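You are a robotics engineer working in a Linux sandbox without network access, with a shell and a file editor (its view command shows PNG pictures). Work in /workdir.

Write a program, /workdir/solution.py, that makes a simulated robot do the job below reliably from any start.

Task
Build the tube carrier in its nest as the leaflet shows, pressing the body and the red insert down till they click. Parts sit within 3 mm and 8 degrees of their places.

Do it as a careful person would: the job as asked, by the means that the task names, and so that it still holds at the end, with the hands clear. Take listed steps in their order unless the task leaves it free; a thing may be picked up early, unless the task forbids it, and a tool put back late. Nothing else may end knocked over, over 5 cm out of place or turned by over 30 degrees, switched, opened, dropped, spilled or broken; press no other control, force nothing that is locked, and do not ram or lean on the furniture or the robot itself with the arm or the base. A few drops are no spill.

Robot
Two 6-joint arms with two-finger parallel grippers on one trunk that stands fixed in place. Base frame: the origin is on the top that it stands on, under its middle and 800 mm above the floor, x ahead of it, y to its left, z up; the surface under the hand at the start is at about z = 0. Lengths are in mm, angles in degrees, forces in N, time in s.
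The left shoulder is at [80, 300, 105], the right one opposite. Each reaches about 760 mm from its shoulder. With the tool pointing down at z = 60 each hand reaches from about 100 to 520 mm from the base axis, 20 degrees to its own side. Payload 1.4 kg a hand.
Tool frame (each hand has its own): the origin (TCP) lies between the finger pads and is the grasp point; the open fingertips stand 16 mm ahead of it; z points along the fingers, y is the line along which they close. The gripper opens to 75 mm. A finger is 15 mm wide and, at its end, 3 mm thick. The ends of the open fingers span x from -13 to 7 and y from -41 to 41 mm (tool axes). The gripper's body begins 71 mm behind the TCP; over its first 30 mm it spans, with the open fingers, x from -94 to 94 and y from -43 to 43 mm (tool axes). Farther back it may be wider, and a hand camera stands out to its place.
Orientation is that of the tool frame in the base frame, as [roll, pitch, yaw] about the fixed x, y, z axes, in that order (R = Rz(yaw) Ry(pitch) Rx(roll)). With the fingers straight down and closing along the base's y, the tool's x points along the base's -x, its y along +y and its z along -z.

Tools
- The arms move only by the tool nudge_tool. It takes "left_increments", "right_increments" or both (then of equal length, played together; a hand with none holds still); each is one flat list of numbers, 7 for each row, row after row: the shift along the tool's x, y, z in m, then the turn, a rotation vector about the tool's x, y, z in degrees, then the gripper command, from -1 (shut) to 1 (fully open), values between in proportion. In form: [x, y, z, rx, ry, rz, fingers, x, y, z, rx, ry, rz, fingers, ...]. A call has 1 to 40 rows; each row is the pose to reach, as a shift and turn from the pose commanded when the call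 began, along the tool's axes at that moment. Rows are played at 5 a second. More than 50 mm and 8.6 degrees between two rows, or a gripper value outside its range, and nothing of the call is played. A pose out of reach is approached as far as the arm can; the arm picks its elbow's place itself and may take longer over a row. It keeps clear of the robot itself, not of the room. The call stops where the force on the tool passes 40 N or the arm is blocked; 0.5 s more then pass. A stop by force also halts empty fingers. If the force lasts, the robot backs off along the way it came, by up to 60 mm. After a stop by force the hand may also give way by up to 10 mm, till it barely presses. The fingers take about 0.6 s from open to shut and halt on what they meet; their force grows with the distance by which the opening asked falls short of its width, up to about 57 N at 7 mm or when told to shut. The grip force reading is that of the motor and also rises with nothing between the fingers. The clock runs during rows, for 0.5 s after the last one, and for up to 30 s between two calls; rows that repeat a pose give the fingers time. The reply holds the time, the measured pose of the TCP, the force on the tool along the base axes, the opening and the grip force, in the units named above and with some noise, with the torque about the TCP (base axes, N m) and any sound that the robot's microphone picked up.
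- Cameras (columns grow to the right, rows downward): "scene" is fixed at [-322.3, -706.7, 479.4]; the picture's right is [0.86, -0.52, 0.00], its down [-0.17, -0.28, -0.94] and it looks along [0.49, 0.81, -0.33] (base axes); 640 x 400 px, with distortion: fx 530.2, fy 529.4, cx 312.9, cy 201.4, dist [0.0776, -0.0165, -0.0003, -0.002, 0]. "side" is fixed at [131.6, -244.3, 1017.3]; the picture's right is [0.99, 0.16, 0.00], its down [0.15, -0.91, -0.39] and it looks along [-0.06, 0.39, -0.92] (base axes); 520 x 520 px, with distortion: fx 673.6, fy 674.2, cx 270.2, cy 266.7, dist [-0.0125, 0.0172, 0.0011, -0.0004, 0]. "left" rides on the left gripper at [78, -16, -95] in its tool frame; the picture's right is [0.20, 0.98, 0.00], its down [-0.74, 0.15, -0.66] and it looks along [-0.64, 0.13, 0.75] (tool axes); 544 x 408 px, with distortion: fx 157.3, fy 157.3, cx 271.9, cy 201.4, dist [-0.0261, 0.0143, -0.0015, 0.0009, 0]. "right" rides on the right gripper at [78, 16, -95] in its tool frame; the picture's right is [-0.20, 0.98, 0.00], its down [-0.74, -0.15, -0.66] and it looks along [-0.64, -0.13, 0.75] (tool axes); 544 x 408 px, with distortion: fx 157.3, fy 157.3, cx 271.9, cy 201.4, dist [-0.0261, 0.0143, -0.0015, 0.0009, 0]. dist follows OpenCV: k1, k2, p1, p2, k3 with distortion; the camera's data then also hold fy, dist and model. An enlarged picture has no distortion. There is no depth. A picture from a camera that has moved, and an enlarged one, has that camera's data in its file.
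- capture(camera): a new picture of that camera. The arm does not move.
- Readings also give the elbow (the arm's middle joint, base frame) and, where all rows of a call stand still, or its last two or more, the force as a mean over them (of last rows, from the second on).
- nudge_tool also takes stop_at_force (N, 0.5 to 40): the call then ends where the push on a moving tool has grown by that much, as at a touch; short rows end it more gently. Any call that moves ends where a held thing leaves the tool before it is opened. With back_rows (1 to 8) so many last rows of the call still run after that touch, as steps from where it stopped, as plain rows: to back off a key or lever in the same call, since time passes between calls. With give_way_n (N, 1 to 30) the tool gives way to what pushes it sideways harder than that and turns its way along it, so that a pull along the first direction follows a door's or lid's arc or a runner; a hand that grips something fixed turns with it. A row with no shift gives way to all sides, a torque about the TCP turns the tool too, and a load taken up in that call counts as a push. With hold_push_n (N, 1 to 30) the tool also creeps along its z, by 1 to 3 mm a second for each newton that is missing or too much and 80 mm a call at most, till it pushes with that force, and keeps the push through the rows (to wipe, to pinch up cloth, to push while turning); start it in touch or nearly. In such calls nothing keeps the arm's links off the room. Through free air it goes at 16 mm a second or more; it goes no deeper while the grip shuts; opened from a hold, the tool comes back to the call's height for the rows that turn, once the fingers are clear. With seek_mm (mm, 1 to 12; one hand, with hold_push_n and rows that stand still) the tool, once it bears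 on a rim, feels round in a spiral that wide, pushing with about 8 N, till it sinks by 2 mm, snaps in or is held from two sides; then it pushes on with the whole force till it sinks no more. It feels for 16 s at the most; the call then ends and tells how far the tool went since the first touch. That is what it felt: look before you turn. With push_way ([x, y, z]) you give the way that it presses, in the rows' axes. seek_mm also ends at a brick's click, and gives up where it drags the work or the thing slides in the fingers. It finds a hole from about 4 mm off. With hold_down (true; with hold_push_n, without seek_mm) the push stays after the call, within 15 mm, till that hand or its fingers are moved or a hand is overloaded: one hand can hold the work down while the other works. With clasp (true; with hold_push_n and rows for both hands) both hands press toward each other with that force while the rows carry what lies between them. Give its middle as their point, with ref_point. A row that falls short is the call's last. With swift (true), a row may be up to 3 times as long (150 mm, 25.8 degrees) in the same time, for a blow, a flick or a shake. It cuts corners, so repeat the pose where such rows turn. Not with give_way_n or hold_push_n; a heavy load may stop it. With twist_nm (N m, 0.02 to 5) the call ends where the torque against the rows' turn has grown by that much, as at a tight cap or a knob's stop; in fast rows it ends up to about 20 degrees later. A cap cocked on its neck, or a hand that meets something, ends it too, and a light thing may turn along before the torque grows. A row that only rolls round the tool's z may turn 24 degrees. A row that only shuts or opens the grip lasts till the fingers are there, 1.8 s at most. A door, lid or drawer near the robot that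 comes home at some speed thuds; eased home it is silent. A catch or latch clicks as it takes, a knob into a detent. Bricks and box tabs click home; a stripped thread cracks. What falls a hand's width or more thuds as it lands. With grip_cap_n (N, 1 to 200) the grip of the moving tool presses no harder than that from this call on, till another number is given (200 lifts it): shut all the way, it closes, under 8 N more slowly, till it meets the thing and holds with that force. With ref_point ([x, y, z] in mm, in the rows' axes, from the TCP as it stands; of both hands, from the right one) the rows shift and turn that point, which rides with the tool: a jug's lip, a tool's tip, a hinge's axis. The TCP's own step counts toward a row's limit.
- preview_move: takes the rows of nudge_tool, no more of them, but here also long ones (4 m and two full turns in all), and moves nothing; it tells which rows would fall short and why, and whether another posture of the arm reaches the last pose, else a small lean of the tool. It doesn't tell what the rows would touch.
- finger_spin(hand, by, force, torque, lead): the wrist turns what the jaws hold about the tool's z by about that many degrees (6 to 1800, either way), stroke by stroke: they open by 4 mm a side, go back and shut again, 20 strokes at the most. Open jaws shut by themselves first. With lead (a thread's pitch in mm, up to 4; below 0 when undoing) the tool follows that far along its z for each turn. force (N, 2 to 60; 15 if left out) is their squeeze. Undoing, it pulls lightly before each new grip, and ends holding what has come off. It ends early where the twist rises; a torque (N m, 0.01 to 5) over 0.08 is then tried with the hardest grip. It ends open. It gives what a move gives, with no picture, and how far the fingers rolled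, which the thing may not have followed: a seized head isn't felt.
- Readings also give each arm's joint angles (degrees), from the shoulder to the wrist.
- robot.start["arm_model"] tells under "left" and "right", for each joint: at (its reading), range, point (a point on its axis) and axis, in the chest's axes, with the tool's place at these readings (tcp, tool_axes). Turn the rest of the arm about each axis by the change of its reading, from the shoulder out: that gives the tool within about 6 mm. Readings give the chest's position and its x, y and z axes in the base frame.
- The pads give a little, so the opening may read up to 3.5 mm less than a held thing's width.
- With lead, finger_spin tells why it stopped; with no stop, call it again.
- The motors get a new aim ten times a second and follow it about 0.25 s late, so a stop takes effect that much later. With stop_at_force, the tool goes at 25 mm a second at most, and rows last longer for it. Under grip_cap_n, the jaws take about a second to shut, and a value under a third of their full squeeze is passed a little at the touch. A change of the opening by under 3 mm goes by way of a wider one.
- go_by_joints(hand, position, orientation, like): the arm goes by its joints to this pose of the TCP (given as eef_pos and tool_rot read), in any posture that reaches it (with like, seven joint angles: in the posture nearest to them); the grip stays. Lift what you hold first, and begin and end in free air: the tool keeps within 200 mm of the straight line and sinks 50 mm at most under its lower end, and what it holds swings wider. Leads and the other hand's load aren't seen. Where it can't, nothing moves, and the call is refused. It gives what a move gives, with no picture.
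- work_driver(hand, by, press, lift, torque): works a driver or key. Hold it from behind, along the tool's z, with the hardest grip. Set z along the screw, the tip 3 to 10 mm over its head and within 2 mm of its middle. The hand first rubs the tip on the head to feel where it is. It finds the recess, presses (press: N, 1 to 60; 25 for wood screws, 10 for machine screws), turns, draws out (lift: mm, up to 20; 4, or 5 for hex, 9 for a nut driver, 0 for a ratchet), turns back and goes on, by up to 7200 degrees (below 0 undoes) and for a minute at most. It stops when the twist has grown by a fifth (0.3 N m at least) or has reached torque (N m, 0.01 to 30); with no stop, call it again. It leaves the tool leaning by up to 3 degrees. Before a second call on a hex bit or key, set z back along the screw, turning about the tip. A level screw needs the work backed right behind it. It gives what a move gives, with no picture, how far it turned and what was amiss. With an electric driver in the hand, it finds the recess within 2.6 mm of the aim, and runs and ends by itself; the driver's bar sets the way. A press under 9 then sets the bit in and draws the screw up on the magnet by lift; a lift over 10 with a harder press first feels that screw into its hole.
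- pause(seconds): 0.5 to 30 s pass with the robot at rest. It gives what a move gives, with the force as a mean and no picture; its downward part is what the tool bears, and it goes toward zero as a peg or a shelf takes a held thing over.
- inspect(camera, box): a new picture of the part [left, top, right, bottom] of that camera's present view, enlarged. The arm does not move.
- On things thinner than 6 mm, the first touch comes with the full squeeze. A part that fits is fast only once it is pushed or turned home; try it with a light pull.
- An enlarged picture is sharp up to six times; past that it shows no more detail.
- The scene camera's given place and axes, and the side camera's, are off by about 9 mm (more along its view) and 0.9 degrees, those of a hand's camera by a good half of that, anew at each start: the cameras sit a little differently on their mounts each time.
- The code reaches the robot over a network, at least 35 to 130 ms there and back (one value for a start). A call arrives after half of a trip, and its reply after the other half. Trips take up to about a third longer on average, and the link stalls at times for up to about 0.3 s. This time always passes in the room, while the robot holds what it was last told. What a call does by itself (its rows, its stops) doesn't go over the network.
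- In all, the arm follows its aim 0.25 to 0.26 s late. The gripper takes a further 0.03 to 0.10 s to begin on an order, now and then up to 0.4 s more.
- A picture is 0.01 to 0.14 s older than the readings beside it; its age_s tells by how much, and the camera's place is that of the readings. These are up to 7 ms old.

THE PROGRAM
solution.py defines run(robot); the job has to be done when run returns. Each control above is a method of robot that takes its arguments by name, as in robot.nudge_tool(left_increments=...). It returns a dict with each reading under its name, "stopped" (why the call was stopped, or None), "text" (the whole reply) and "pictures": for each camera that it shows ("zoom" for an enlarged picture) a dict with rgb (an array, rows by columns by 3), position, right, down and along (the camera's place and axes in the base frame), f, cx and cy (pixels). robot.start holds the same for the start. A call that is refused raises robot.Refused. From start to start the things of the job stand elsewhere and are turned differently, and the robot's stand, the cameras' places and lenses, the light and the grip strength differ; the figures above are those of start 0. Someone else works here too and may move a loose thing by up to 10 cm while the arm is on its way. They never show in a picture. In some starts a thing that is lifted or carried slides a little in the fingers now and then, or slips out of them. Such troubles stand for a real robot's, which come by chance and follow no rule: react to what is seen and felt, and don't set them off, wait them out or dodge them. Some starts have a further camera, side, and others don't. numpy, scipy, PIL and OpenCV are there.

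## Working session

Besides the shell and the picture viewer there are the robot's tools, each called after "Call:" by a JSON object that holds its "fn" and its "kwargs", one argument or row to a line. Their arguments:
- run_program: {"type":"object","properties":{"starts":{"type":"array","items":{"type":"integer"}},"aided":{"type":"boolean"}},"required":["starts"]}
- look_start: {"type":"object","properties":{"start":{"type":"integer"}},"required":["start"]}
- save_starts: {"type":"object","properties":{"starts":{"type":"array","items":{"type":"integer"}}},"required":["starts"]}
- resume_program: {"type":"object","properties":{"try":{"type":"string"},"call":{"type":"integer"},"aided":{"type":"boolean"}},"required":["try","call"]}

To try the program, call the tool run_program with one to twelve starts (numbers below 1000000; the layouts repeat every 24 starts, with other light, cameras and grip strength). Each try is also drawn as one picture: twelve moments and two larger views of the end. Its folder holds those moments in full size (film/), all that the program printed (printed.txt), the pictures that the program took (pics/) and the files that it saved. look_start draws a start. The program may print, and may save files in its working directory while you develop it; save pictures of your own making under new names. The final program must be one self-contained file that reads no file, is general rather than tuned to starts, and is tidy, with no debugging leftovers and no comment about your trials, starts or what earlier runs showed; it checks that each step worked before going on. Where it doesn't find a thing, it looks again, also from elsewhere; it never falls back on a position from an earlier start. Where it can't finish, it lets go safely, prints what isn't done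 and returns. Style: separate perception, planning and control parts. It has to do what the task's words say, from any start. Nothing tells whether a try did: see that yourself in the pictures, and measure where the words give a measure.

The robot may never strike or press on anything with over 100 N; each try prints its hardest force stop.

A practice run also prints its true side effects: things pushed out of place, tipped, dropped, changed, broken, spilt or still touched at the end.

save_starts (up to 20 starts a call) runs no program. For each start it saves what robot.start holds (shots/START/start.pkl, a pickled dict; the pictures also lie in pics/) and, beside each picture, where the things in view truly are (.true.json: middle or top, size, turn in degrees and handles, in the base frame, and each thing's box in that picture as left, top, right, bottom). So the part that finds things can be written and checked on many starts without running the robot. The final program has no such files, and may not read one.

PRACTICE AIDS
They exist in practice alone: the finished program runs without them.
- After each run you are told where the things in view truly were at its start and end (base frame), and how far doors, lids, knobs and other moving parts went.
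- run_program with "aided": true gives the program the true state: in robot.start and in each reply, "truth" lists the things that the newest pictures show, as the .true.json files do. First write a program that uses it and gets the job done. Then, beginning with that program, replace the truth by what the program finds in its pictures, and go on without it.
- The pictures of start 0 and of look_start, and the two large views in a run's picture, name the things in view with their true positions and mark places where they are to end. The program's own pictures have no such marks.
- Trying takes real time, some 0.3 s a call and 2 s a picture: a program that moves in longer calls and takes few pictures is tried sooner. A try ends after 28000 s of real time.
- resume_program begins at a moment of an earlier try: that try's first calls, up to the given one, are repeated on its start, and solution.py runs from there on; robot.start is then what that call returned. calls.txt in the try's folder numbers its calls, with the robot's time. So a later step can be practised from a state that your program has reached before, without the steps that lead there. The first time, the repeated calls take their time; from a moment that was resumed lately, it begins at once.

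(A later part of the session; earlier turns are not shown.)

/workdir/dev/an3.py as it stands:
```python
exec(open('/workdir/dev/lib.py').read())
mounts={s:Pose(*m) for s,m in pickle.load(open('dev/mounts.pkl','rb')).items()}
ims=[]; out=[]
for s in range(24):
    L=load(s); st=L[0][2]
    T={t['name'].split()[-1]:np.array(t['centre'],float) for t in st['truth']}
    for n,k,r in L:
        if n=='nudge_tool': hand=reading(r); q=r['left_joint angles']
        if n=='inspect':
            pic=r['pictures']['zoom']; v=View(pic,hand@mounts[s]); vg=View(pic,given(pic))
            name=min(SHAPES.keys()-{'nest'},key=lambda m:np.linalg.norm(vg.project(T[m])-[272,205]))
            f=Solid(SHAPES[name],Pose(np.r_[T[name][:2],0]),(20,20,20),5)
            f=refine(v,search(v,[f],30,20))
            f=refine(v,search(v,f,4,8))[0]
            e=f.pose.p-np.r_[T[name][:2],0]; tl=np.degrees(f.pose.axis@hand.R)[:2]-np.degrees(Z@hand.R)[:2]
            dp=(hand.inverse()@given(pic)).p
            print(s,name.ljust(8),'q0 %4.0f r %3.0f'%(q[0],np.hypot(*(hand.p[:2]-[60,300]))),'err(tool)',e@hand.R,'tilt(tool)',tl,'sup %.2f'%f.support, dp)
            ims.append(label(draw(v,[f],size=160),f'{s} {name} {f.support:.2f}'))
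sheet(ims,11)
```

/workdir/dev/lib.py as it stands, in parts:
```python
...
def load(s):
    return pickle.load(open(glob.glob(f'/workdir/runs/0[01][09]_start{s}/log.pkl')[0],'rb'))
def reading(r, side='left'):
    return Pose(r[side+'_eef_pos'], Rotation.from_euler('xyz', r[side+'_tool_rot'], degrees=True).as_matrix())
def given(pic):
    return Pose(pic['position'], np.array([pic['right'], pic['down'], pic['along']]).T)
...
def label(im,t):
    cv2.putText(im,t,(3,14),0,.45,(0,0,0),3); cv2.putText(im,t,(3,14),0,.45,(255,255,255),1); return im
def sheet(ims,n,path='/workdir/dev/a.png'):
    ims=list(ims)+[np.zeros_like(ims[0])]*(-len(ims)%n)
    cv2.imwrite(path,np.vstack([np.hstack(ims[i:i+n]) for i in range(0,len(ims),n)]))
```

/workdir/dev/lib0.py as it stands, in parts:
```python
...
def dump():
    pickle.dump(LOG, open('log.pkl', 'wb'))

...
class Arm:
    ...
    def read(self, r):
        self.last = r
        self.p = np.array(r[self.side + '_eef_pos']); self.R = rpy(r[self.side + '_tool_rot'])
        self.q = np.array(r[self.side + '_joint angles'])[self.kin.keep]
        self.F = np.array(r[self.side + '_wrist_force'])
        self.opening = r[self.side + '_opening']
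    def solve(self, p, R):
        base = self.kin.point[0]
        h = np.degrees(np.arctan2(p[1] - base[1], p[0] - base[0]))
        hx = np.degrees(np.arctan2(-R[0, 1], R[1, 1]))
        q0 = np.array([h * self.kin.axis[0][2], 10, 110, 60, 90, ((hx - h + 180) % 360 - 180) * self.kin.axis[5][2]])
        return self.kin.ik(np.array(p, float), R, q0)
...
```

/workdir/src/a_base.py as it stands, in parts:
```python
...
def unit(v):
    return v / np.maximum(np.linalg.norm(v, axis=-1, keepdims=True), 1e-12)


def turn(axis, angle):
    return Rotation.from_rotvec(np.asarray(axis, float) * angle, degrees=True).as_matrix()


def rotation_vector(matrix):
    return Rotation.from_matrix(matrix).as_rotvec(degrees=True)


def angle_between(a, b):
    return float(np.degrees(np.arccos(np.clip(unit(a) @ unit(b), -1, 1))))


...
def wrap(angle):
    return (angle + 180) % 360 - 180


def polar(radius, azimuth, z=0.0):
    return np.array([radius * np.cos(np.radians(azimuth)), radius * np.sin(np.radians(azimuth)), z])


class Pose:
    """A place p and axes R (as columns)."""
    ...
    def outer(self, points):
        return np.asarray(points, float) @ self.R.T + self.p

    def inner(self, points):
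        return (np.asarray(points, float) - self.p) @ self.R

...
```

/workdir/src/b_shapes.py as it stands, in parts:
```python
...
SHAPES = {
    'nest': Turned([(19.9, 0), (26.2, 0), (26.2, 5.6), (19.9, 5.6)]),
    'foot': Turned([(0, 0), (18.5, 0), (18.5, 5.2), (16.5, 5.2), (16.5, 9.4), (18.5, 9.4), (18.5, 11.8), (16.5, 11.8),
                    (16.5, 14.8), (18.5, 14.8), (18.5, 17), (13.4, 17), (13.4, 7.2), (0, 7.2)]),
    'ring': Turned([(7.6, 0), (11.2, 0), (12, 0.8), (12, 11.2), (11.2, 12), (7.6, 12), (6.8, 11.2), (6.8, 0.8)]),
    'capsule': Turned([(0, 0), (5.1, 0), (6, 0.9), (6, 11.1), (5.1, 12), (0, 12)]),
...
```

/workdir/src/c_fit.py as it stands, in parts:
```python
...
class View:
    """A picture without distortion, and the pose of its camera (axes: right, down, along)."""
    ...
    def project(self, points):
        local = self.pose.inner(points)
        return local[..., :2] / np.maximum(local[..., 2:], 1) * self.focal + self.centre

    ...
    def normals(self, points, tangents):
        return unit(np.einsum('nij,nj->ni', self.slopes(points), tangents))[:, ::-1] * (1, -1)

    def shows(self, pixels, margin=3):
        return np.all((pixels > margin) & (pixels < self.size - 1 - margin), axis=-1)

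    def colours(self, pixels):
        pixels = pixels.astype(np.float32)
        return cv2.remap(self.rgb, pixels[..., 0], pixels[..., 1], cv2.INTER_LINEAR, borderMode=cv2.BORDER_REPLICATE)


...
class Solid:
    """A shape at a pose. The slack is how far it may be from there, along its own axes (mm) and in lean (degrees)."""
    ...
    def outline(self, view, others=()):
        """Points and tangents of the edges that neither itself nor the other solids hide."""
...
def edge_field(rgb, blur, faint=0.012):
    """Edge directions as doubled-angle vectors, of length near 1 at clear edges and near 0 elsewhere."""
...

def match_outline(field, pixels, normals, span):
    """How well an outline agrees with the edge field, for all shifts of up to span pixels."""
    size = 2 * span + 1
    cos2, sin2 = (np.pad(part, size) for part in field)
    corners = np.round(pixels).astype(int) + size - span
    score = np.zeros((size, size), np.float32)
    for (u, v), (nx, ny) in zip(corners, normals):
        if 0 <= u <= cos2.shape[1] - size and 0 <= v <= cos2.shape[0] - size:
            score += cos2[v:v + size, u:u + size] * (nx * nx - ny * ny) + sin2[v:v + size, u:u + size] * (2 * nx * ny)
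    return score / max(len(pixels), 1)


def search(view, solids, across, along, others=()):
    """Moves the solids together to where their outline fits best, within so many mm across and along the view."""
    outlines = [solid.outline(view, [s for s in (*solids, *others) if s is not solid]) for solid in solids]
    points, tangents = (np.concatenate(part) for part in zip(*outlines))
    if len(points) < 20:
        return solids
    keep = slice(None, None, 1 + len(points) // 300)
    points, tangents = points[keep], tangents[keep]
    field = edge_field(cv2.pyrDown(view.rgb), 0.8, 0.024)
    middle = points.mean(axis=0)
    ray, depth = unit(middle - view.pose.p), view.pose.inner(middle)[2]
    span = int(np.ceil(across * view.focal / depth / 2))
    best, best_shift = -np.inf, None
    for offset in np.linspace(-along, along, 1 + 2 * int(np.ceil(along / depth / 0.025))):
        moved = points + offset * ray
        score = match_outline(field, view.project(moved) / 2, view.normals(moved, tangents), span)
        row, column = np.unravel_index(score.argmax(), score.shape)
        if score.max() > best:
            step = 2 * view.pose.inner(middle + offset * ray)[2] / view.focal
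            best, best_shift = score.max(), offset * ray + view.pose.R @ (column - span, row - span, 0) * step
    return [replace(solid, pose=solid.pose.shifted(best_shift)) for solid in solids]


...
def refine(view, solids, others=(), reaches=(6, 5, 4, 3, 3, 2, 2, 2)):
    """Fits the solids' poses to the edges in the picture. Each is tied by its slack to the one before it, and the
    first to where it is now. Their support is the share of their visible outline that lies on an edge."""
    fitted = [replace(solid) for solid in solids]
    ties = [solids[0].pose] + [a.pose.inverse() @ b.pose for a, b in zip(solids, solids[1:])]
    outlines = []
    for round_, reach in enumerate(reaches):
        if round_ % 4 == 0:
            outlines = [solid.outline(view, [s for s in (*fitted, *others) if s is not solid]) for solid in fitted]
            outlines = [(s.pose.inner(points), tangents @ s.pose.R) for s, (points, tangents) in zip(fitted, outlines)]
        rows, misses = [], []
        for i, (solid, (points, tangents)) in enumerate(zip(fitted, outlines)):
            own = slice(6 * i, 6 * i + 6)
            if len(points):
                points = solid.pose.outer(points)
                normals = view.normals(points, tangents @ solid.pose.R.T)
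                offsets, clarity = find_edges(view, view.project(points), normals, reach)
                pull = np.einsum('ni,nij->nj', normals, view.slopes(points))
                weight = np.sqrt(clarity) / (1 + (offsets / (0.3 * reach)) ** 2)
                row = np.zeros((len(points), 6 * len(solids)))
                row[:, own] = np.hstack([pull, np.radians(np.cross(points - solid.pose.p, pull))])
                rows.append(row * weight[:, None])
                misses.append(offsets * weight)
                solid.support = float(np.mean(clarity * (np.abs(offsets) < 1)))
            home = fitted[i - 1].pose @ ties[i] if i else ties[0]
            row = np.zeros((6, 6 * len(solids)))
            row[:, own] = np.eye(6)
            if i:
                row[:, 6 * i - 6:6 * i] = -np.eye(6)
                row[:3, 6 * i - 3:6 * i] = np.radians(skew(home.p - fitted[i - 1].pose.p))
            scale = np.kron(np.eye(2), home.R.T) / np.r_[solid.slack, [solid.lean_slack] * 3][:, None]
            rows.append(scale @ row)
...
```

View /workdir/dev/a.png

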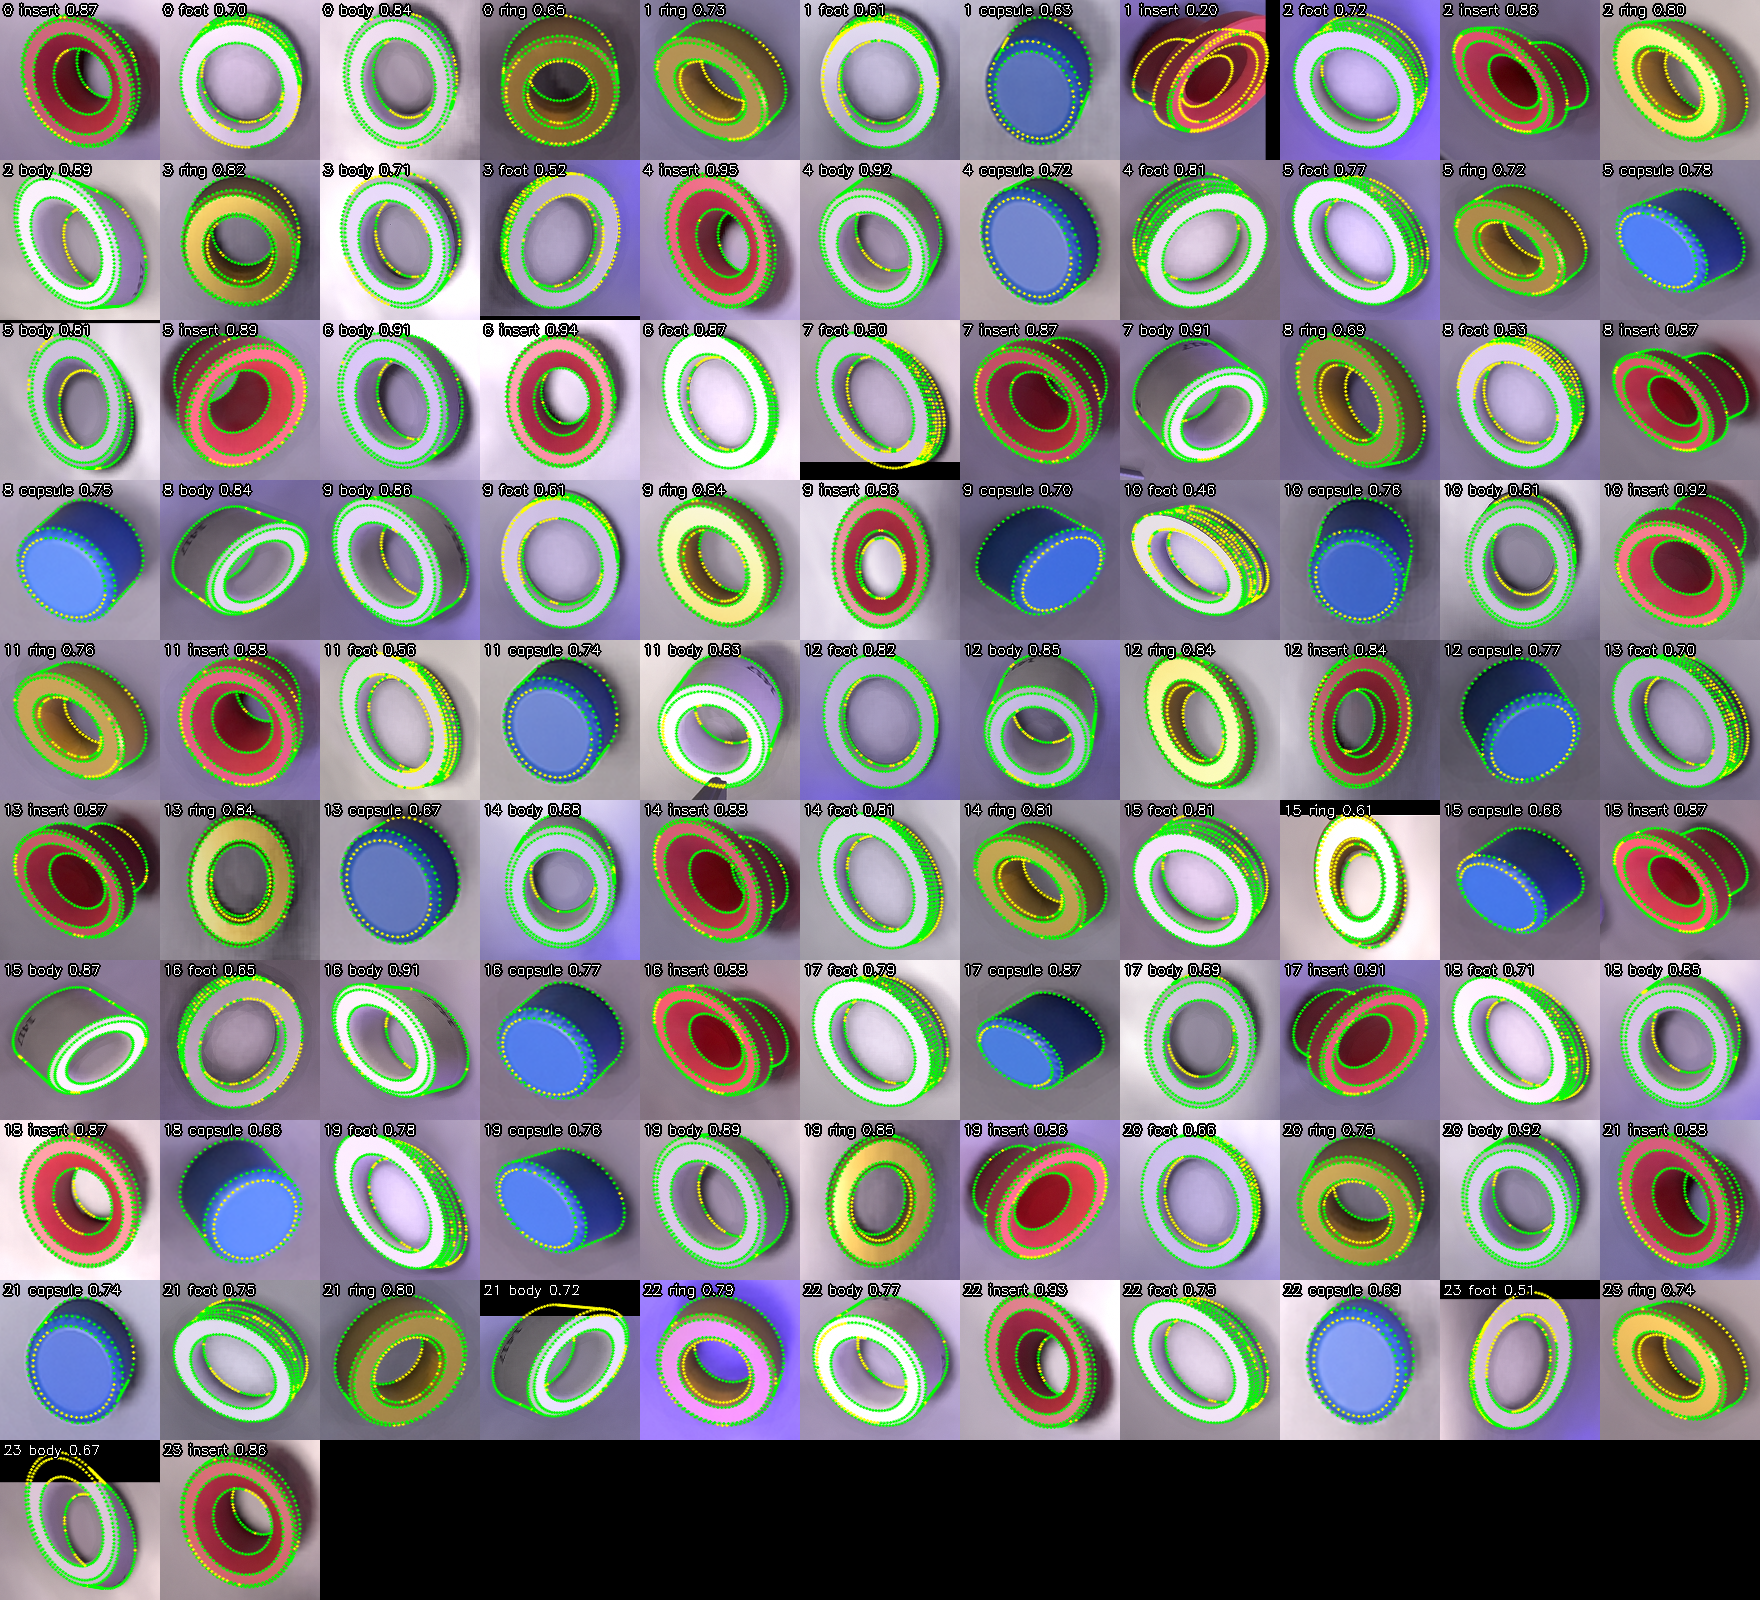

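```bash
cd /workdir; python - <<'EOF'
import re
p='src/c_fit.py'; s=open(p).read()
s=s.replace('''def match_outline(field, pixels, normals, span):''','''def distinctness(pixels, width):
    """Weights that are low where several edges of an outline crowd together within a width in pixels."""
    gaps = ((pixels[:, None] - pixels) ** 2).sum(axis=2)
    crowd = np.exp(-0.5 * gaps / width ** 2).sum(axis=1)
    return np.minimum(1, (2 / crowd) ** 2)


def match_outline(field, pixels, normals, weights, span):''')
s=s.replace('''    for (u, v), (nx, ny) in zip(corners, normals):''','''    for (u, v), (nx, ny) in zip(corners, normals * np.sqrt(weights / weights.sum())[:, None]):''')
s=s.replace("    return score / max(len(pixels), 1)","    return score")
s=s.replace('''    keep = slice(None, None, 1 + len(points) // 300)
    points, tangents = points[keep], tangents[keep]
    field = edge_field(cv2.pyrDown(view.rgb), 0.8, 0.024)
    middle = points.mean(axis=0)
    ray, depth = unit(middle - view.pose.p), view.pose.inner(middle)[2]
''','''    middle = points.mean(axis=0)
    ray, depth = unit(middle - view.pose.p), view.pose.inner(middle)[2]
    weights = distinctness(view.project(points), view.focal / depth)
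    keep = slice(None, None, 1 + len(points) // 300)
    points, tangents, weights = points[keep], tangents[keep], weights[keep]
    field = edge_field(cv2.pyrDown(view.rgb), 0.8, 0.024)
''')
s=s.replace("view.normals(moved, tangents), span)","view.normals(moved, tangents), weights, span)")
s=s.replace('''            outlines = [solid.outline(view, [s for s in (*fitted, *others) if s is not solid]) for solid in fitted]
            outlines = [(s.pose.inner(points), tangents @ s.pose.R) for s, (points, tangents) in zip(fitted, outlines)]
''','''            outlines = []
            for solid in fitted:
                points, tangents = solid.outline(view, [s for s in (*fitted, *others) if s is not solid])
                weights = distinctness(view.project(points), view.focal / view.pose.inner(solid.pose.p)[2])
                outlines.append((solid.pose.inner(points), tangents @ solid.pose.R, weights))
''')
s=s.replace("(solid, (points, tangents)) in enumerate","(solid, (points, tangents, weights)) in enumerate")
s=s.replace("weight = np.sqrt(clarity) /","weight = np.sqrt(clarity * weights) /")
s=s.replace("float(np.mean(clarity * (np.abs(offsets) < 1)))","float(np.average(clarity * (np.abs(offsets) < 1), weights=weights))")
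open(p,'w').write(s)
p='src/b_shapes.py'; s=open(p).read()
s=s.replace("[(0, 0), (18.5, 0), (18.5, 5.2)","[(0, 0), (17, 0), (18.5, 1.7), (18.5, 5.2)")
open(p,'w').write(s)
p='dev/an3.py'; s=open(p).read()
s=s.replace("            f=Solid(SHAPES","            if name not in sys.argv[1:]: continue\n            f=Solid(SHAPES").replace("sheet(ims,11)","sheet(ims,8)").replace("size=160","size=200").replace(", dp)",")")
open(p,'w').write(s)
EOF
time python dev/an3.py foot
```

```text
0 foot     q0   45 r 195 err(tool) [ 2.83 -0.37 -4.21] tilt(tool) [-0.04  0.08] sup 0.88
1 foot     q0   45 r 195 err(tool) [15.58 13.16 -4.68] tilt(tool) [-3.13 -0.28] sup 0.85
2 foot     q0  -45 r 194 err(tool) [ 1.41  4.69 -3.78] tilt(tool) [ 0.91 -0.5 ] sup 0.91
3 foot     q0   70 r 321 err(tool) [-14.47 -25.61   2.53] tilt(tool) [3.79 2.26] sup 0.86
4 foot     q0   70 r 318 err(tool) [ 9.15 -0.19 -2.87] tilt(tool) [-1.05  2.29] sup 0.91
5 foot     q0  -45 r 195 err(tool) [ 0.76  5.73 -4.56] tilt(tool) [1.09 0.46] sup 0.88
6 foot     q0   85 r 196 err(tool) [-5.25  0.25 -5.82] tilt(tool) [ 1.08 -2.06] sup 0.87
7 foot     q0   -0 r 195 err(tool) [-11.59  -6.04  -1.49] tilt(tool) [0.97 0.09] sup 0.78
8 foot     q0    0 r 194 err(tool) [6.5  9.67 0.09] tilt(tool) [-1.55 -3.02] sup 0.87
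9 foot     q0    0 r 195 err(tool) [ 7.85  1.1  -5.16] tilt(tool) [-2.8  -0.39] sup 0.83
10 foot     q0   -0 r 195 err(tool) [12.92 -0.19 -6.41] tilt(tool) [-1.82  0.75] sup 0.78
11 foot     q0   45 r 196 err(tool) [ 0.23  3.52 -2.49] tilt(tool) [ 1.37 -0.21] sup 0.89
12 foot     q0  -44 r 195 err(tool) [ 3.76 -9.31 -5.33] tilt(tool) [-0.26  1.26] sup 0.90
13 foot     q0   -0 r 195 err(tool) [0.81 7.36 1.51] tilt(tool) [-0.32 -1.75] sup 0.82
14 foot     q0   45 r 196 err(tool) [ 2.34  4.58 -3.7 ] tilt(tool) [ 0.81 -0.2 ] sup 0.90
15 foot     q0    0 r 196 err(tool) [13.37  2.79 -0.47] tilt(tool) [-2.47 -0.78] sup 0.89
16 foot     q0  -45 r 195 err(tool) [-8.09  1.16  1.75] tilt(tool) [ 0.62 -2.02] sup 0.74
17 foot     q0   45 r 196 err(tool) [-5.29 -1.37 -1.68] tilt(tool) [ 2.21 -0.39] sup 0.92
18 foot     q0   -0 r 196 err(tool) [13.54  3.23 -2.36] tilt(tool) [3.18 1.62] sup 0.84
19 foot     q0  -45 r 194 err(tool) [ 5.35  3.38 -2.07] tilt(tool) [-0.74 -0.27] sup 0.84
20 foot     q0   -0 r 195 err(tool) [ 0.77  0.13 -4.66] tilt(tool) [-0.48 -0.81] sup 0.82
21 foot     q0   45 r 194 err(tool) [-4.15  2.11 -5.49] tilt(tool) [-0.16  1.1 ] sup 0.83
22 foot     q0   44 r 195 err(tool) [-1.98 -9.74 -8.42] tilt(tool) [1.15 3.02] sup 0.88
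23 foot     q0   45 r 194 err(tool) [ 2.94 -2.04 -3.85] tilt(tool) [-1.13  0.2 ] sup 0.74
real	0m20.890s
user	0m18.937s
sys	0m0.582s
```

View /workdir/dev/a.png

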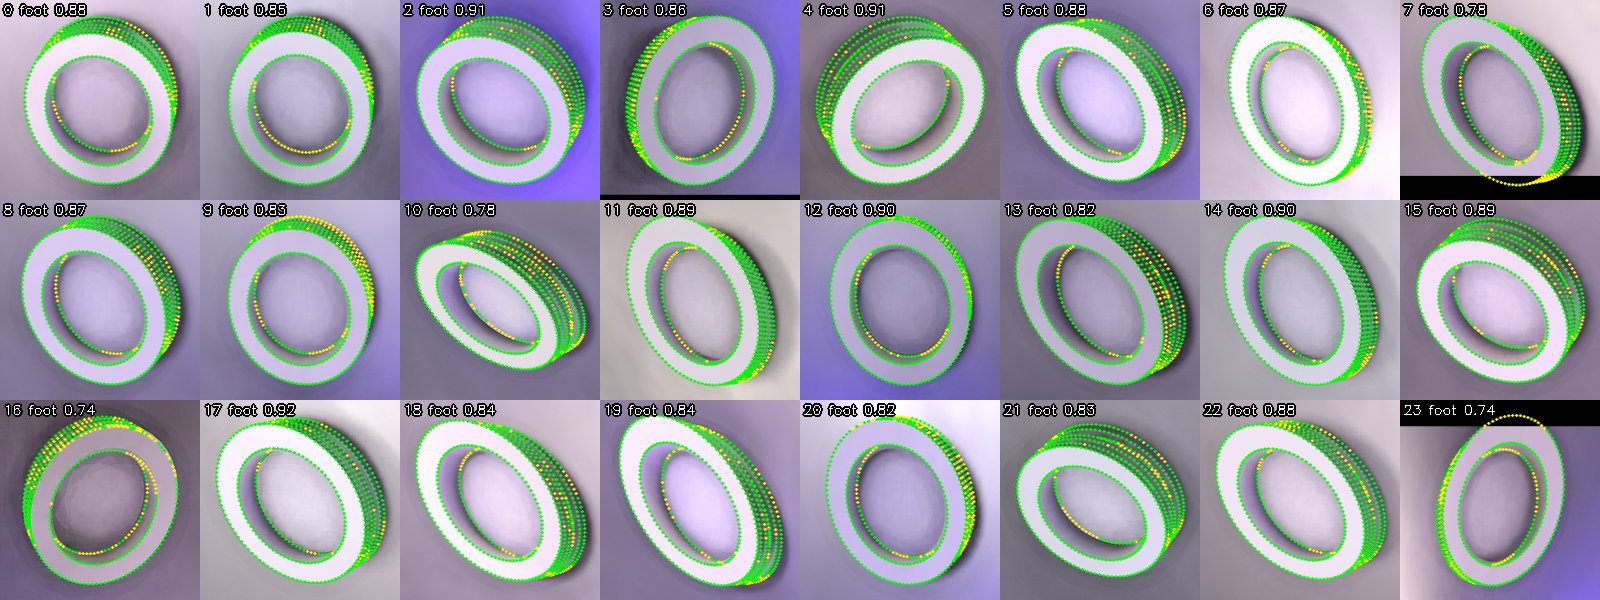

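```bash
cd /workdir; cat > src/d_detect.py <<'EOF'
# ======================================================================================================
# Perception: finding things on the table
# ======================================================================================================

TABLE_CORNER, TABLE_SIZE = np.array([-130, -270]), (620, 940)
NEST_PLATE = 6.0
TOP_RIMS = {'nest': (19.9, 26.2), 'foot': (13.4, 18.5), 'ring': (7.2, 11.7), 'capsule': (5.7,), 'body': (11, 16),
            'insert': (7, 10.5, 13.3)}
TINTS = {'ring': (0.6, 0.2, -0.8), 'capsule': (-0.7, 0, 0.7), 'insert': (0.8, -0.5, -0.3)}


def plan_view(view, height):
    """The picture laid on a level plane, at 1 mm a pixel, and where that is seen well enough."""
    x, y = np.meshgrid(*(np.arange(n) + start for n, start in zip(TABLE_SIZE, TABLE_CORNER)))
    points = np.dstack([x, y, np.full(x.shape, height)])
    pixels = view.project(points)
    steep = np.hypot(x - view.pose.p[0], y - view.pose.p[1]) < 1.6 * (view.pose.p[2] - height)
    return view.colours(pixels), view.shows(pixels) & steep & (view.pose.inner(points)[..., 2] > 30)


def annulus(radius, width, size):
    """A soft ring of unit weight, and the doubled angle of its normal."""
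    y, x = np.mgrid[-size:size + 1, -size:size + 1]
    ring = np.exp(-0.5 * ((np.hypot(x, y) - radius) / width) ** 2)
    return (ring / ring.sum()).astype(np.float32), (2 * np.arctan2(y, x)).astype(np.float32)


def spot(view, name, count=3):
    """The likeliest places of an upright thing in a wide picture, as (score, point under it)."""
    shape, base = SHAPES[name], NEST_PLATE * (name == 'nest')
    rgb, seen = plan_view(view, base + shape.height)
    cos2, sin2 = edge_field(rgb, 0.8, 0.02)
    size, score = int(1.5 * shape.radius) + 8, 0
    for scale in (0.9, 0.95, 1, 1.05, 1.1):
        rings = [annulus(scale * radius, 0.8, size) for radius in TOP_RIMS[name]]
        ring, angle = sum(ring for ring, _ in rings) / len(rings), rings[0][1]
        score = np.maximum(score, cv2.filter2D(cos2, -1, ring * np.cos(angle)) + cv2.filter2D(sin2, -1, ring * np.sin(angle)))
    if name in TINTS:
        tint = (np.log(rgb + 20) @ TINTS[name]).astype(np.float32)
        contrast = annulus(0.7 * shape.radius, 1.5, size)[0] - annulus(shape.radius + 7, 1.5, size)[0]
        score = 0.6 * score + np.clip(cv2.filter2D(tint, -1, contrast), -0.3, 0.4)
    score = np.where(seen, score, 0)
    rows, columns = np.nonzero((score == maximum_filter(score, 21)) & (score > 0.2))
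    spots = [(float(score[row, column]), np.r_[TABLE_CORNER + (column, row), base]) for row, column in zip(rows, columns)]
    return sorted(spots, key=lambda found: -found[0])[:count]


EOF
cat > dev/an4.py <<'EOF'
exec(open('/workdir/dev/lib.py').read())
mounts={s:Pose(*m) for s,m in pickle.load(open('dev/mounts.pkl','rb')).items()}
ims=[]
for s in map(int,sys.argv[1:]):
    L=load(s); st=L[0][2]
    T={t['name'].split()[-1]:t for t in st['truth']}
    views=[View(st['pictures']['left'],reading(st)@mounts[s])]
    for n,k,r in L:
        if n=='nudge_tool': hand=reading(r)
        if n=='capture': views.append(View(r['pictures']['left'],hand@mounts[s]))
    for v in views[:4]:
        rgb,seen=plan_view(v,0)
        im=(rgb[:,:,::-1]*np.where(seen,1,.7)[...,None]).astype('uint8').copy()
        t=T['leaflet']; d=polar(1,t['yaw'])[:2]; nrm=np.array([-d[1],d[0]]); nrm*=np.sign(nrm[0])
        for e in (-1,1):
            q=np.array(t['centre'][:2])-nrm*t['size'][1]/2+e*d*210-TABLE_CORNER
            cv2.circle(im,tuple(q.astype(int)),5,(0,255,0),2)
        ims.append(label(cv2.resize(im[170:,200:],None,fx=.5,fy=.5,interpolation=cv2.INTER_AREA),str(s)))
sheet(ims,8)
EOF
time python dev/an4.py 3 13 16 18 20 21 7 1
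```

```text
real	0m7.678s
user	0m7.202s
sys	0m1.302s
```

View /workdir/dev/a.png

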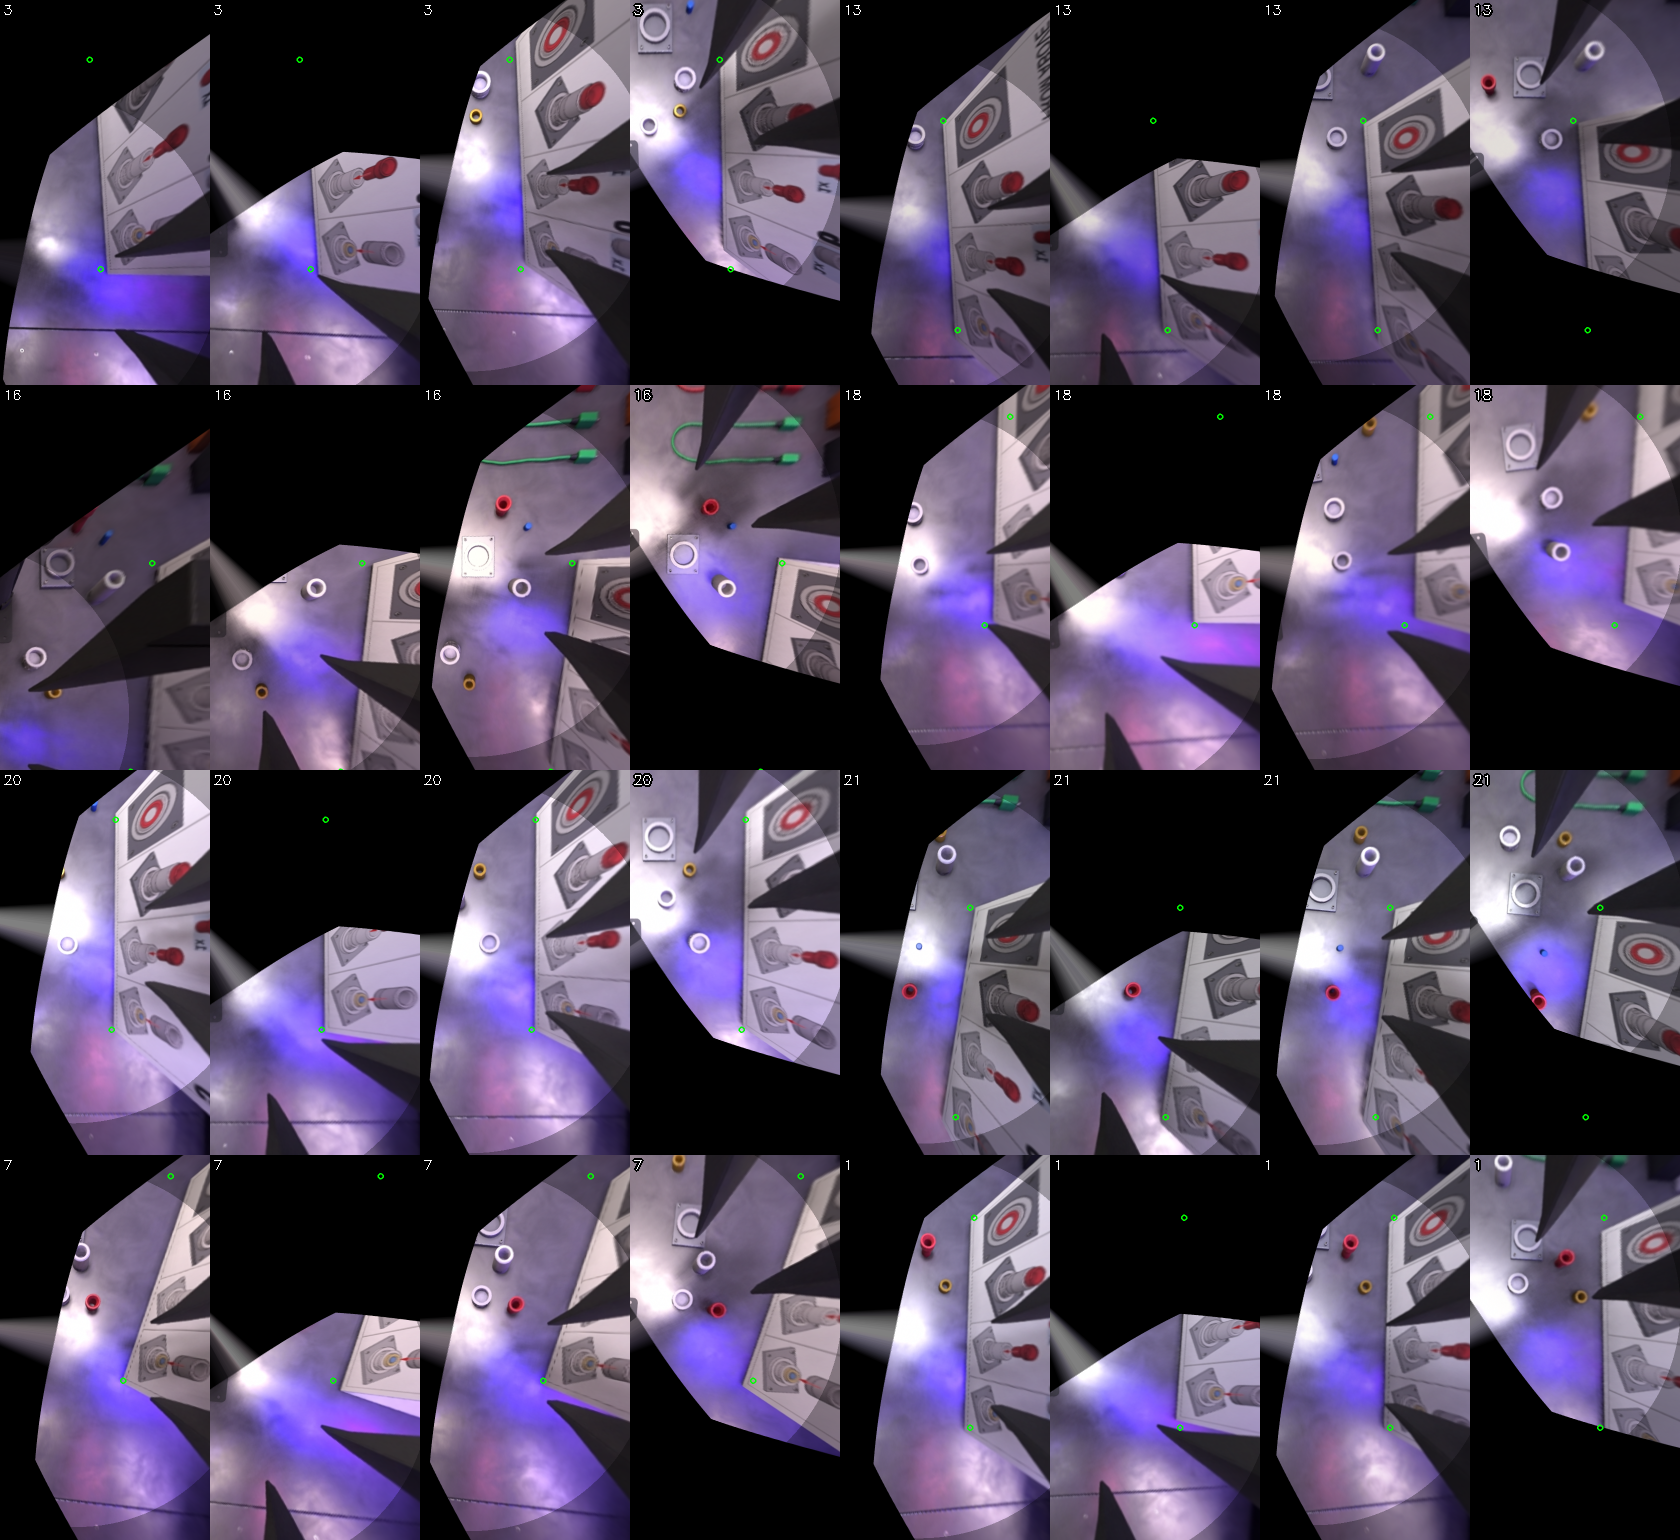

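```bash
cd /workdir; cat > dev/an5.py <<'EOF'
exec(open('/workdir/dev/lib.py').read())
ims=[]
for s in (18,6,16,13):
    st=load(s)[0][2]
    for cam in ('side','scene'):
        pic=st['pictures'][cam]; v=View(pic,given(pic))
        im=v.rgb[:,:,::-1].astype('uint8').copy(); k=1.5; im=cv2.resize(im,None,fx=k,fy=k)
        for x in (300,350,400,450):
            for y in range(-300,301,50):
                cv2.circle(im,tuple((v.project([x,y,0.])*k).astype(int)),2,(0,255,255) if x!=400 else (0,0,255),-1)
        c=(v.project([330,0,40.])*k).astype(int); im=cv2.copyMakeBorder(im,300,300,300,300,0)
        ims.append(label(im[c[1]+80:c[1]+520,c[0]+80:c[0]+520].copy(),str(s)))
sheet(ims,4)
EOF
python dev/an5.py
```

```text
(no output)
```

View /workdir/dev/a.png

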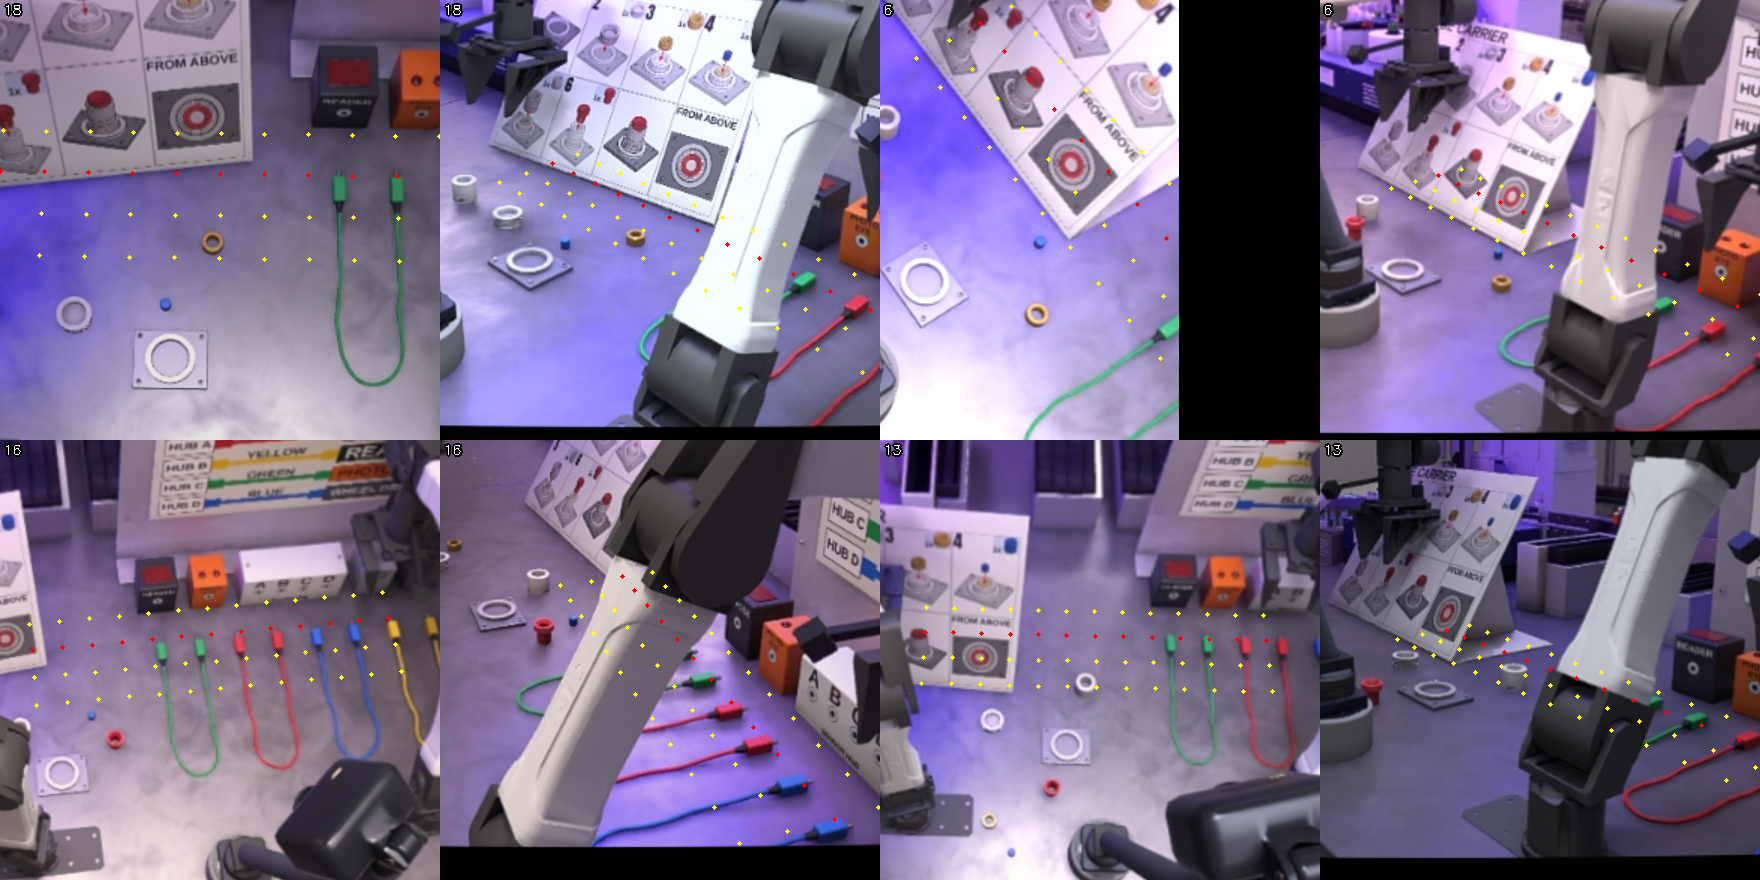

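```bash
cd /workdir; cat > src/f_kin.py <<'EOF'
# ======================================================================================================
# Planning: the arm's kinematics
# ======================================================================================================

class Kinematics:
    """One arm, from the robot's own description of it. All methods work on many postures at once."""

    def __init__(self, model, chest):
        self.joints = [i for i, axis in enumerate(model['axis']) if np.any(axis)]
        self.home, self.range, points, axes = (np.array(model[key], float)[self.joints]
                                               for key in ('at', 'range', 'point', 'axis'))
        self.points, self.axes = chest.outer(points), unit(axes) @ chest.R.T
        self.tool = chest @ Pose(model['tcp'], np.transpose(model['tool_axes']))
        self.base = self.points[0] * (1, 1, 0)

    def forward(self, angles):
        """The tool's places and axes, and the joints' points and axes."""
        R, p = np.tile(np.eye(3), (len(angles), 1, 1)), np.zeros((len(angles), 3))
        points, axes = [], []
        for point, axis, angle in zip(self.points, self.axes, (angles - self.home).T):
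            points.append(R @ point + p)
            axes.append(R @ axis)
            R = R @ turn(axis, angle[:, None])
            p = points[-1] - R @ point
        return R @ self.tool.p + p, R @ self.tool.R, np.stack(points, axis=1), np.stack(axes, axis=1)

    def inverse(self, poses, spare):
        """The elbow-up joint angles for tool poses, so many degrees short of the limits, and whether they get there."""
        p, R = np.array([pose.p for pose in poses]), np.array([pose.R for pose in poses])
        azimuth = np.degrees(np.arctan2(p[:, 1] - self.base[1], p[:, 0] - self.base[0]))
        heading = np.degrees(np.arctan2(-R[:, 0, 1], R[:, 1, 1]))
        angles = np.tile([0.0, 10, 110, 60, 90, 0], (len(poses), 1))
        angles[:, 0], angles[:, 5] = azimuth * np.sign(self.axes[0, 2]), wrap(heading - azimuth) * np.sign(self.axes[5, 2])
        for _ in range(20):
            now_p, now_R, points, axes = self.forward(angles)
            miss = np.hstack([p - now_p, 200 * np.radians(rotation_vector(R @ now_R.transpose(0, 2, 1)))])
            if np.abs(miss).max() < 0.1:
                break
            slopes = np.concatenate([np.cross(axes, now_p[:, None] - points), 200 * axes], axis=2)
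            step = np.linalg.solve(slopes @ slopes.transpose(0, 2, 1) + 25 * np.eye(6), slopes @ miss[..., None])[..., 0]
            step = np.degrees(step) * np.minimum(1, 0.45 / np.maximum(np.abs(step).max(axis=1, keepdims=True), 1e-9))
            angles = np.clip(angles + step, self.range[:, 0] + spare, self.range[:, 1] - spare)
        return angles, np.linalg.norm(miss, axis=1) < 0.5


EOF
cat > dev/an6.py <<'EOF'
exec(open('/workdir/dev/lib.py').read())
from scipy.optimize import least_squares
import os
mounts={s:Pose(*m) for s,m in pickle.load(open('dev/mounts.pkl','rb')).items()}
if not os.path.exists('dev/obs.pkl'):
    obs={}
    for s in range(24):
        L=load(s); st=L[0][2]; obs[s]=[]
        T={t['name'].split()[-1]:np.array(t['centre'],float) for t in st['truth']}
        for n,k,r in L:
            if n=='nudge_tool': hand=reading(r); q=r['left_joint angles']
            if n in('inspect',):
                pic=r['pictures']['zoom']; v=View(pic,hand@mounts[s]); vg=View(pic,given(pic))
                name=min(SHAPES.keys()-{'nest'},key=lambda m:np.linalg.norm(vg.project(T[m])-[272,205]))
                f=Solid(SHAPES[name],Pose(np.r_[T[name][:2],0]),(20,20,20),5)
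                f=refine(v,search(v,[f],30,20)); f=refine(v,search(v,f,4,8))[0]
                if f.support>.6: obs[s].append((name,q,hand.p,hand.R,hand.inner(f.pose.p),f.pose.axis@hand.R,np.r_[T[name][:2],0],angle_between(v.pose.p-f.pose.p,Z)))
    pickle.dump(obs,open('dev/obs.pkl','wb'))
obs=pickle.load(open('dev/obs.pkl','rb'))
for s,o in obs.items():
    st=load(s)[0][2]; K=Kinematics(st['arm_model']['left'],Pose(st['chest position']))
    q=np.array([x[1] for x in o])[:,K.joints]
    def res(d):
        p0,R0,_,_=K.forward(q); p,R,_,_=K.forward(q+d[:6]); out=[]
        for i,(name,_,hp,hR,c,a,t,ang) in enumerate(o):
            Rt=R[i]@R0[i].T@hR@turn(d[6:9],1); pt=hp+p[i]-p0[i]
            out.append(np.r_[(pt+Rt@c-t)/[1,1,2],np.degrees(Rt@a)[:2]/(.4 if ang>22 else 2)])
        return np.r_[np.ravel(out),d[:6]/[1,1,1,2,2,2],d[6:]/.5]
    r=least_squares(res,np.zeros(9))
    p0,R0,_,_=K.forward(q); p,R,_,_=K.forward(q+r.x[:6])
    e=res(np.zeros(9))[:-9].reshape(-1,5); e1=r.fun[:-9].reshape(-1,5)
    print(s,len(o),r.x[:6],'xy err %.1f -> %.1f  tilt %.1f->%.1f  tcp err %.1f'%(np.sqrt((e[:,:2]**2).sum(1).mean()),np.sqrt((e1[:,:2]**2).sum(1).mean()),.4*np.sqrt((e[:,3:]**2).sum(1).mean()),.4*np.sqrt((e1[:,3:]**2).sum(1).mean()),np.linalg.norm(p-p0,axis=1).max()),(p-p0)[0]@R0[0])
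EOF
time python dev/an6.py
```

```text
0 4 [ 0.05  0.13  0.3  -0.39  0.33  1.27] xy err 2.1 -> 1.3  tilt 0.3->0.2  tcp err 2.1 [-0.46 -0.17  1.8 ]
1 1 [ 0.65  0.34  0.29 -2.75 -1.97  0.91] xy err 20.4 -> 0.2  tilt 0.6->0.4  tcp err 14.2 [-10.56  -8.6    3.96]
2 4 [ 0.59  1.51 -0.69 -0.82 -0.15 -2.11] xy err 4.6 -> 3.7  tilt 0.8->0.7  tcp err 7.6 [-6.96 -0.89  2.81]
3 3 [-3.08  0.24  0.65  0.83  2.57  0.27] xy err 24.7 -> 2.3  tilt 0.6->0.5  tcp err 25.3 [ 6.58 17.42  2.18]
4 4 [ 1.46  0.53 -0.48 -0.79  1.63 -0.11] xy err 8.6 -> 2.0  tilt 1.4->0.4  tcp err 6.6 [-5.56 -0.34  0.4 ]
5 4 [-1.39  0.51  0.31 -0.15 -1.04  1.39] xy err 6.4 -> 4.2  tilt 1.3->1.0  tcp err 5.3 [0.42 0.63 2.73]
6 3 [ 0.49  0.15  0.33 -0.38 -0.84 -2.24] xy err 3.9 -> 2.0  tilt 0.4->0.2  tcp err 3.1 [-0.29 -2.41  1.96]
7 3 [ 0.56  0.67 -0.38  0.29  0.36 -4.42] xy err 13.4 -> 4.8  tilt 1.0->0.4  tcp err 2.7 [-0.79  2.54  0.44]
8 5 [-0.02  0.01  0.34 -0.8  -1.62  0.32] xy err 11.2 -> 2.6  tilt 2.6->1.0  tcp err 5.6 [-1.89 -4.91  1.8 ]
9 5 [ 1.52  0.09  0.07 -1.25  0.85  1.75] xy err 9.2 -> 2.2  tilt 1.1->0.4  tcp err 9.1 [-4.97 -4.15  1.44]
10 4 [ 1.05  0.29  0.19 -0.82  1.13  3.42] xy err 8.8 -> 0.7  tilt 1.6->0.8  tcp err 6.6 [-2.82 -2.96  2.21]
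11 5 [-1.16  0.21  0.58  0.04 -1.1   1.33] xy err 5.8 -> 4.1  tilt 1.5->1.1  tcp err 4.6 [ 2.45 -0.3   2.64]
12 5 [ 1.69 -0.4   0.46 -1.3   1.8   0.23] xy err 8.5 -> 3.3  tilt 1.3->0.3  tcp err 5.7 [-3.44 -0.84  1.32]
13 4 [ 0.02 -0.1   0.29 -0.38 -1.35 -0.4 ] xy err 6.7 -> 0.8  tilt 1.1->0.3  tcp err 3.8 [-0.35 -3.68  1.01]
14 4 [-0.4   0.09  0.16 -0.23 -0.48  1.5 ] xy err 5.4 -> 1.5  tilt 0.4->0.1  tcp err 1.6 [-0.35 -1.15  1.03]
15 3 [ 1.74 -0.7   0.68 -1.44  1.06  4.42] xy err 15.7 -> 3.7  tilt 2.5->0.6  tcp err 10.5 [-2.98 -6.37  1.42]
16 4 [ 0.49  0.4  -0.03  1.13  1.13  1.57] xy err 8.3 -> 4.1  tilt 2.0->0.5  tcp err 4.4 [4.39 0.47 0.15]
17 4 [-1.1   0.75 -0.05  0.89 -0.28 -0.23] xy err 7.0 -> 1.0  tilt 1.9->0.6  tcp err 7.1 [3.19 3.09 1.34]
18 4 [-2.16  0.57 -0.07  2.52  1.21  7.93] xy err 20.7 -> 10.1  tilt 2.9->0.6  tcp err 13.4 [ 9.54  4.5  -0.68]
19 5 [ 0.27 -0.33  0.1  -0.41  0.07  0.88] xy err 5.1 -> 1.1  tilt 0.8->0.3  tcp err 2.6 [-1.16 -1.39 -0.31]
20 3 [-0.58 -0.1   0.56 -0.07  0.84  2.  ] xy err 5.0 -> 2.2  tilt 0.6->0.2  tcp err 3.9 [2.09 2.84 1.76]
21 5 [ 0.64  0.62 -0.4  -0.41 -0.17 -3.96] xy err 10.3 -> 2.1  tilt 1.0->0.5  tcp err 4.3 [-3.76  0.28  0.76]
22 5 [ 0.58  0.65 -0.64  0.58  1.68 -0.49] xy err 9.6 -> 4.0  tilt 1.8->0.7  tcp err 3.4 [-0.56  3.27 -0.88]
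23 4 [-0.32 -0.29  0.48 -0.83  0.   -0.56] xy err 3.3 -> 0.6  tilt 0.6->0.2  tcp err 2.5 [-1.35  1.52  1.51]
real	0m47.287s
user	0m46.671s
sys	0m0.869s
```

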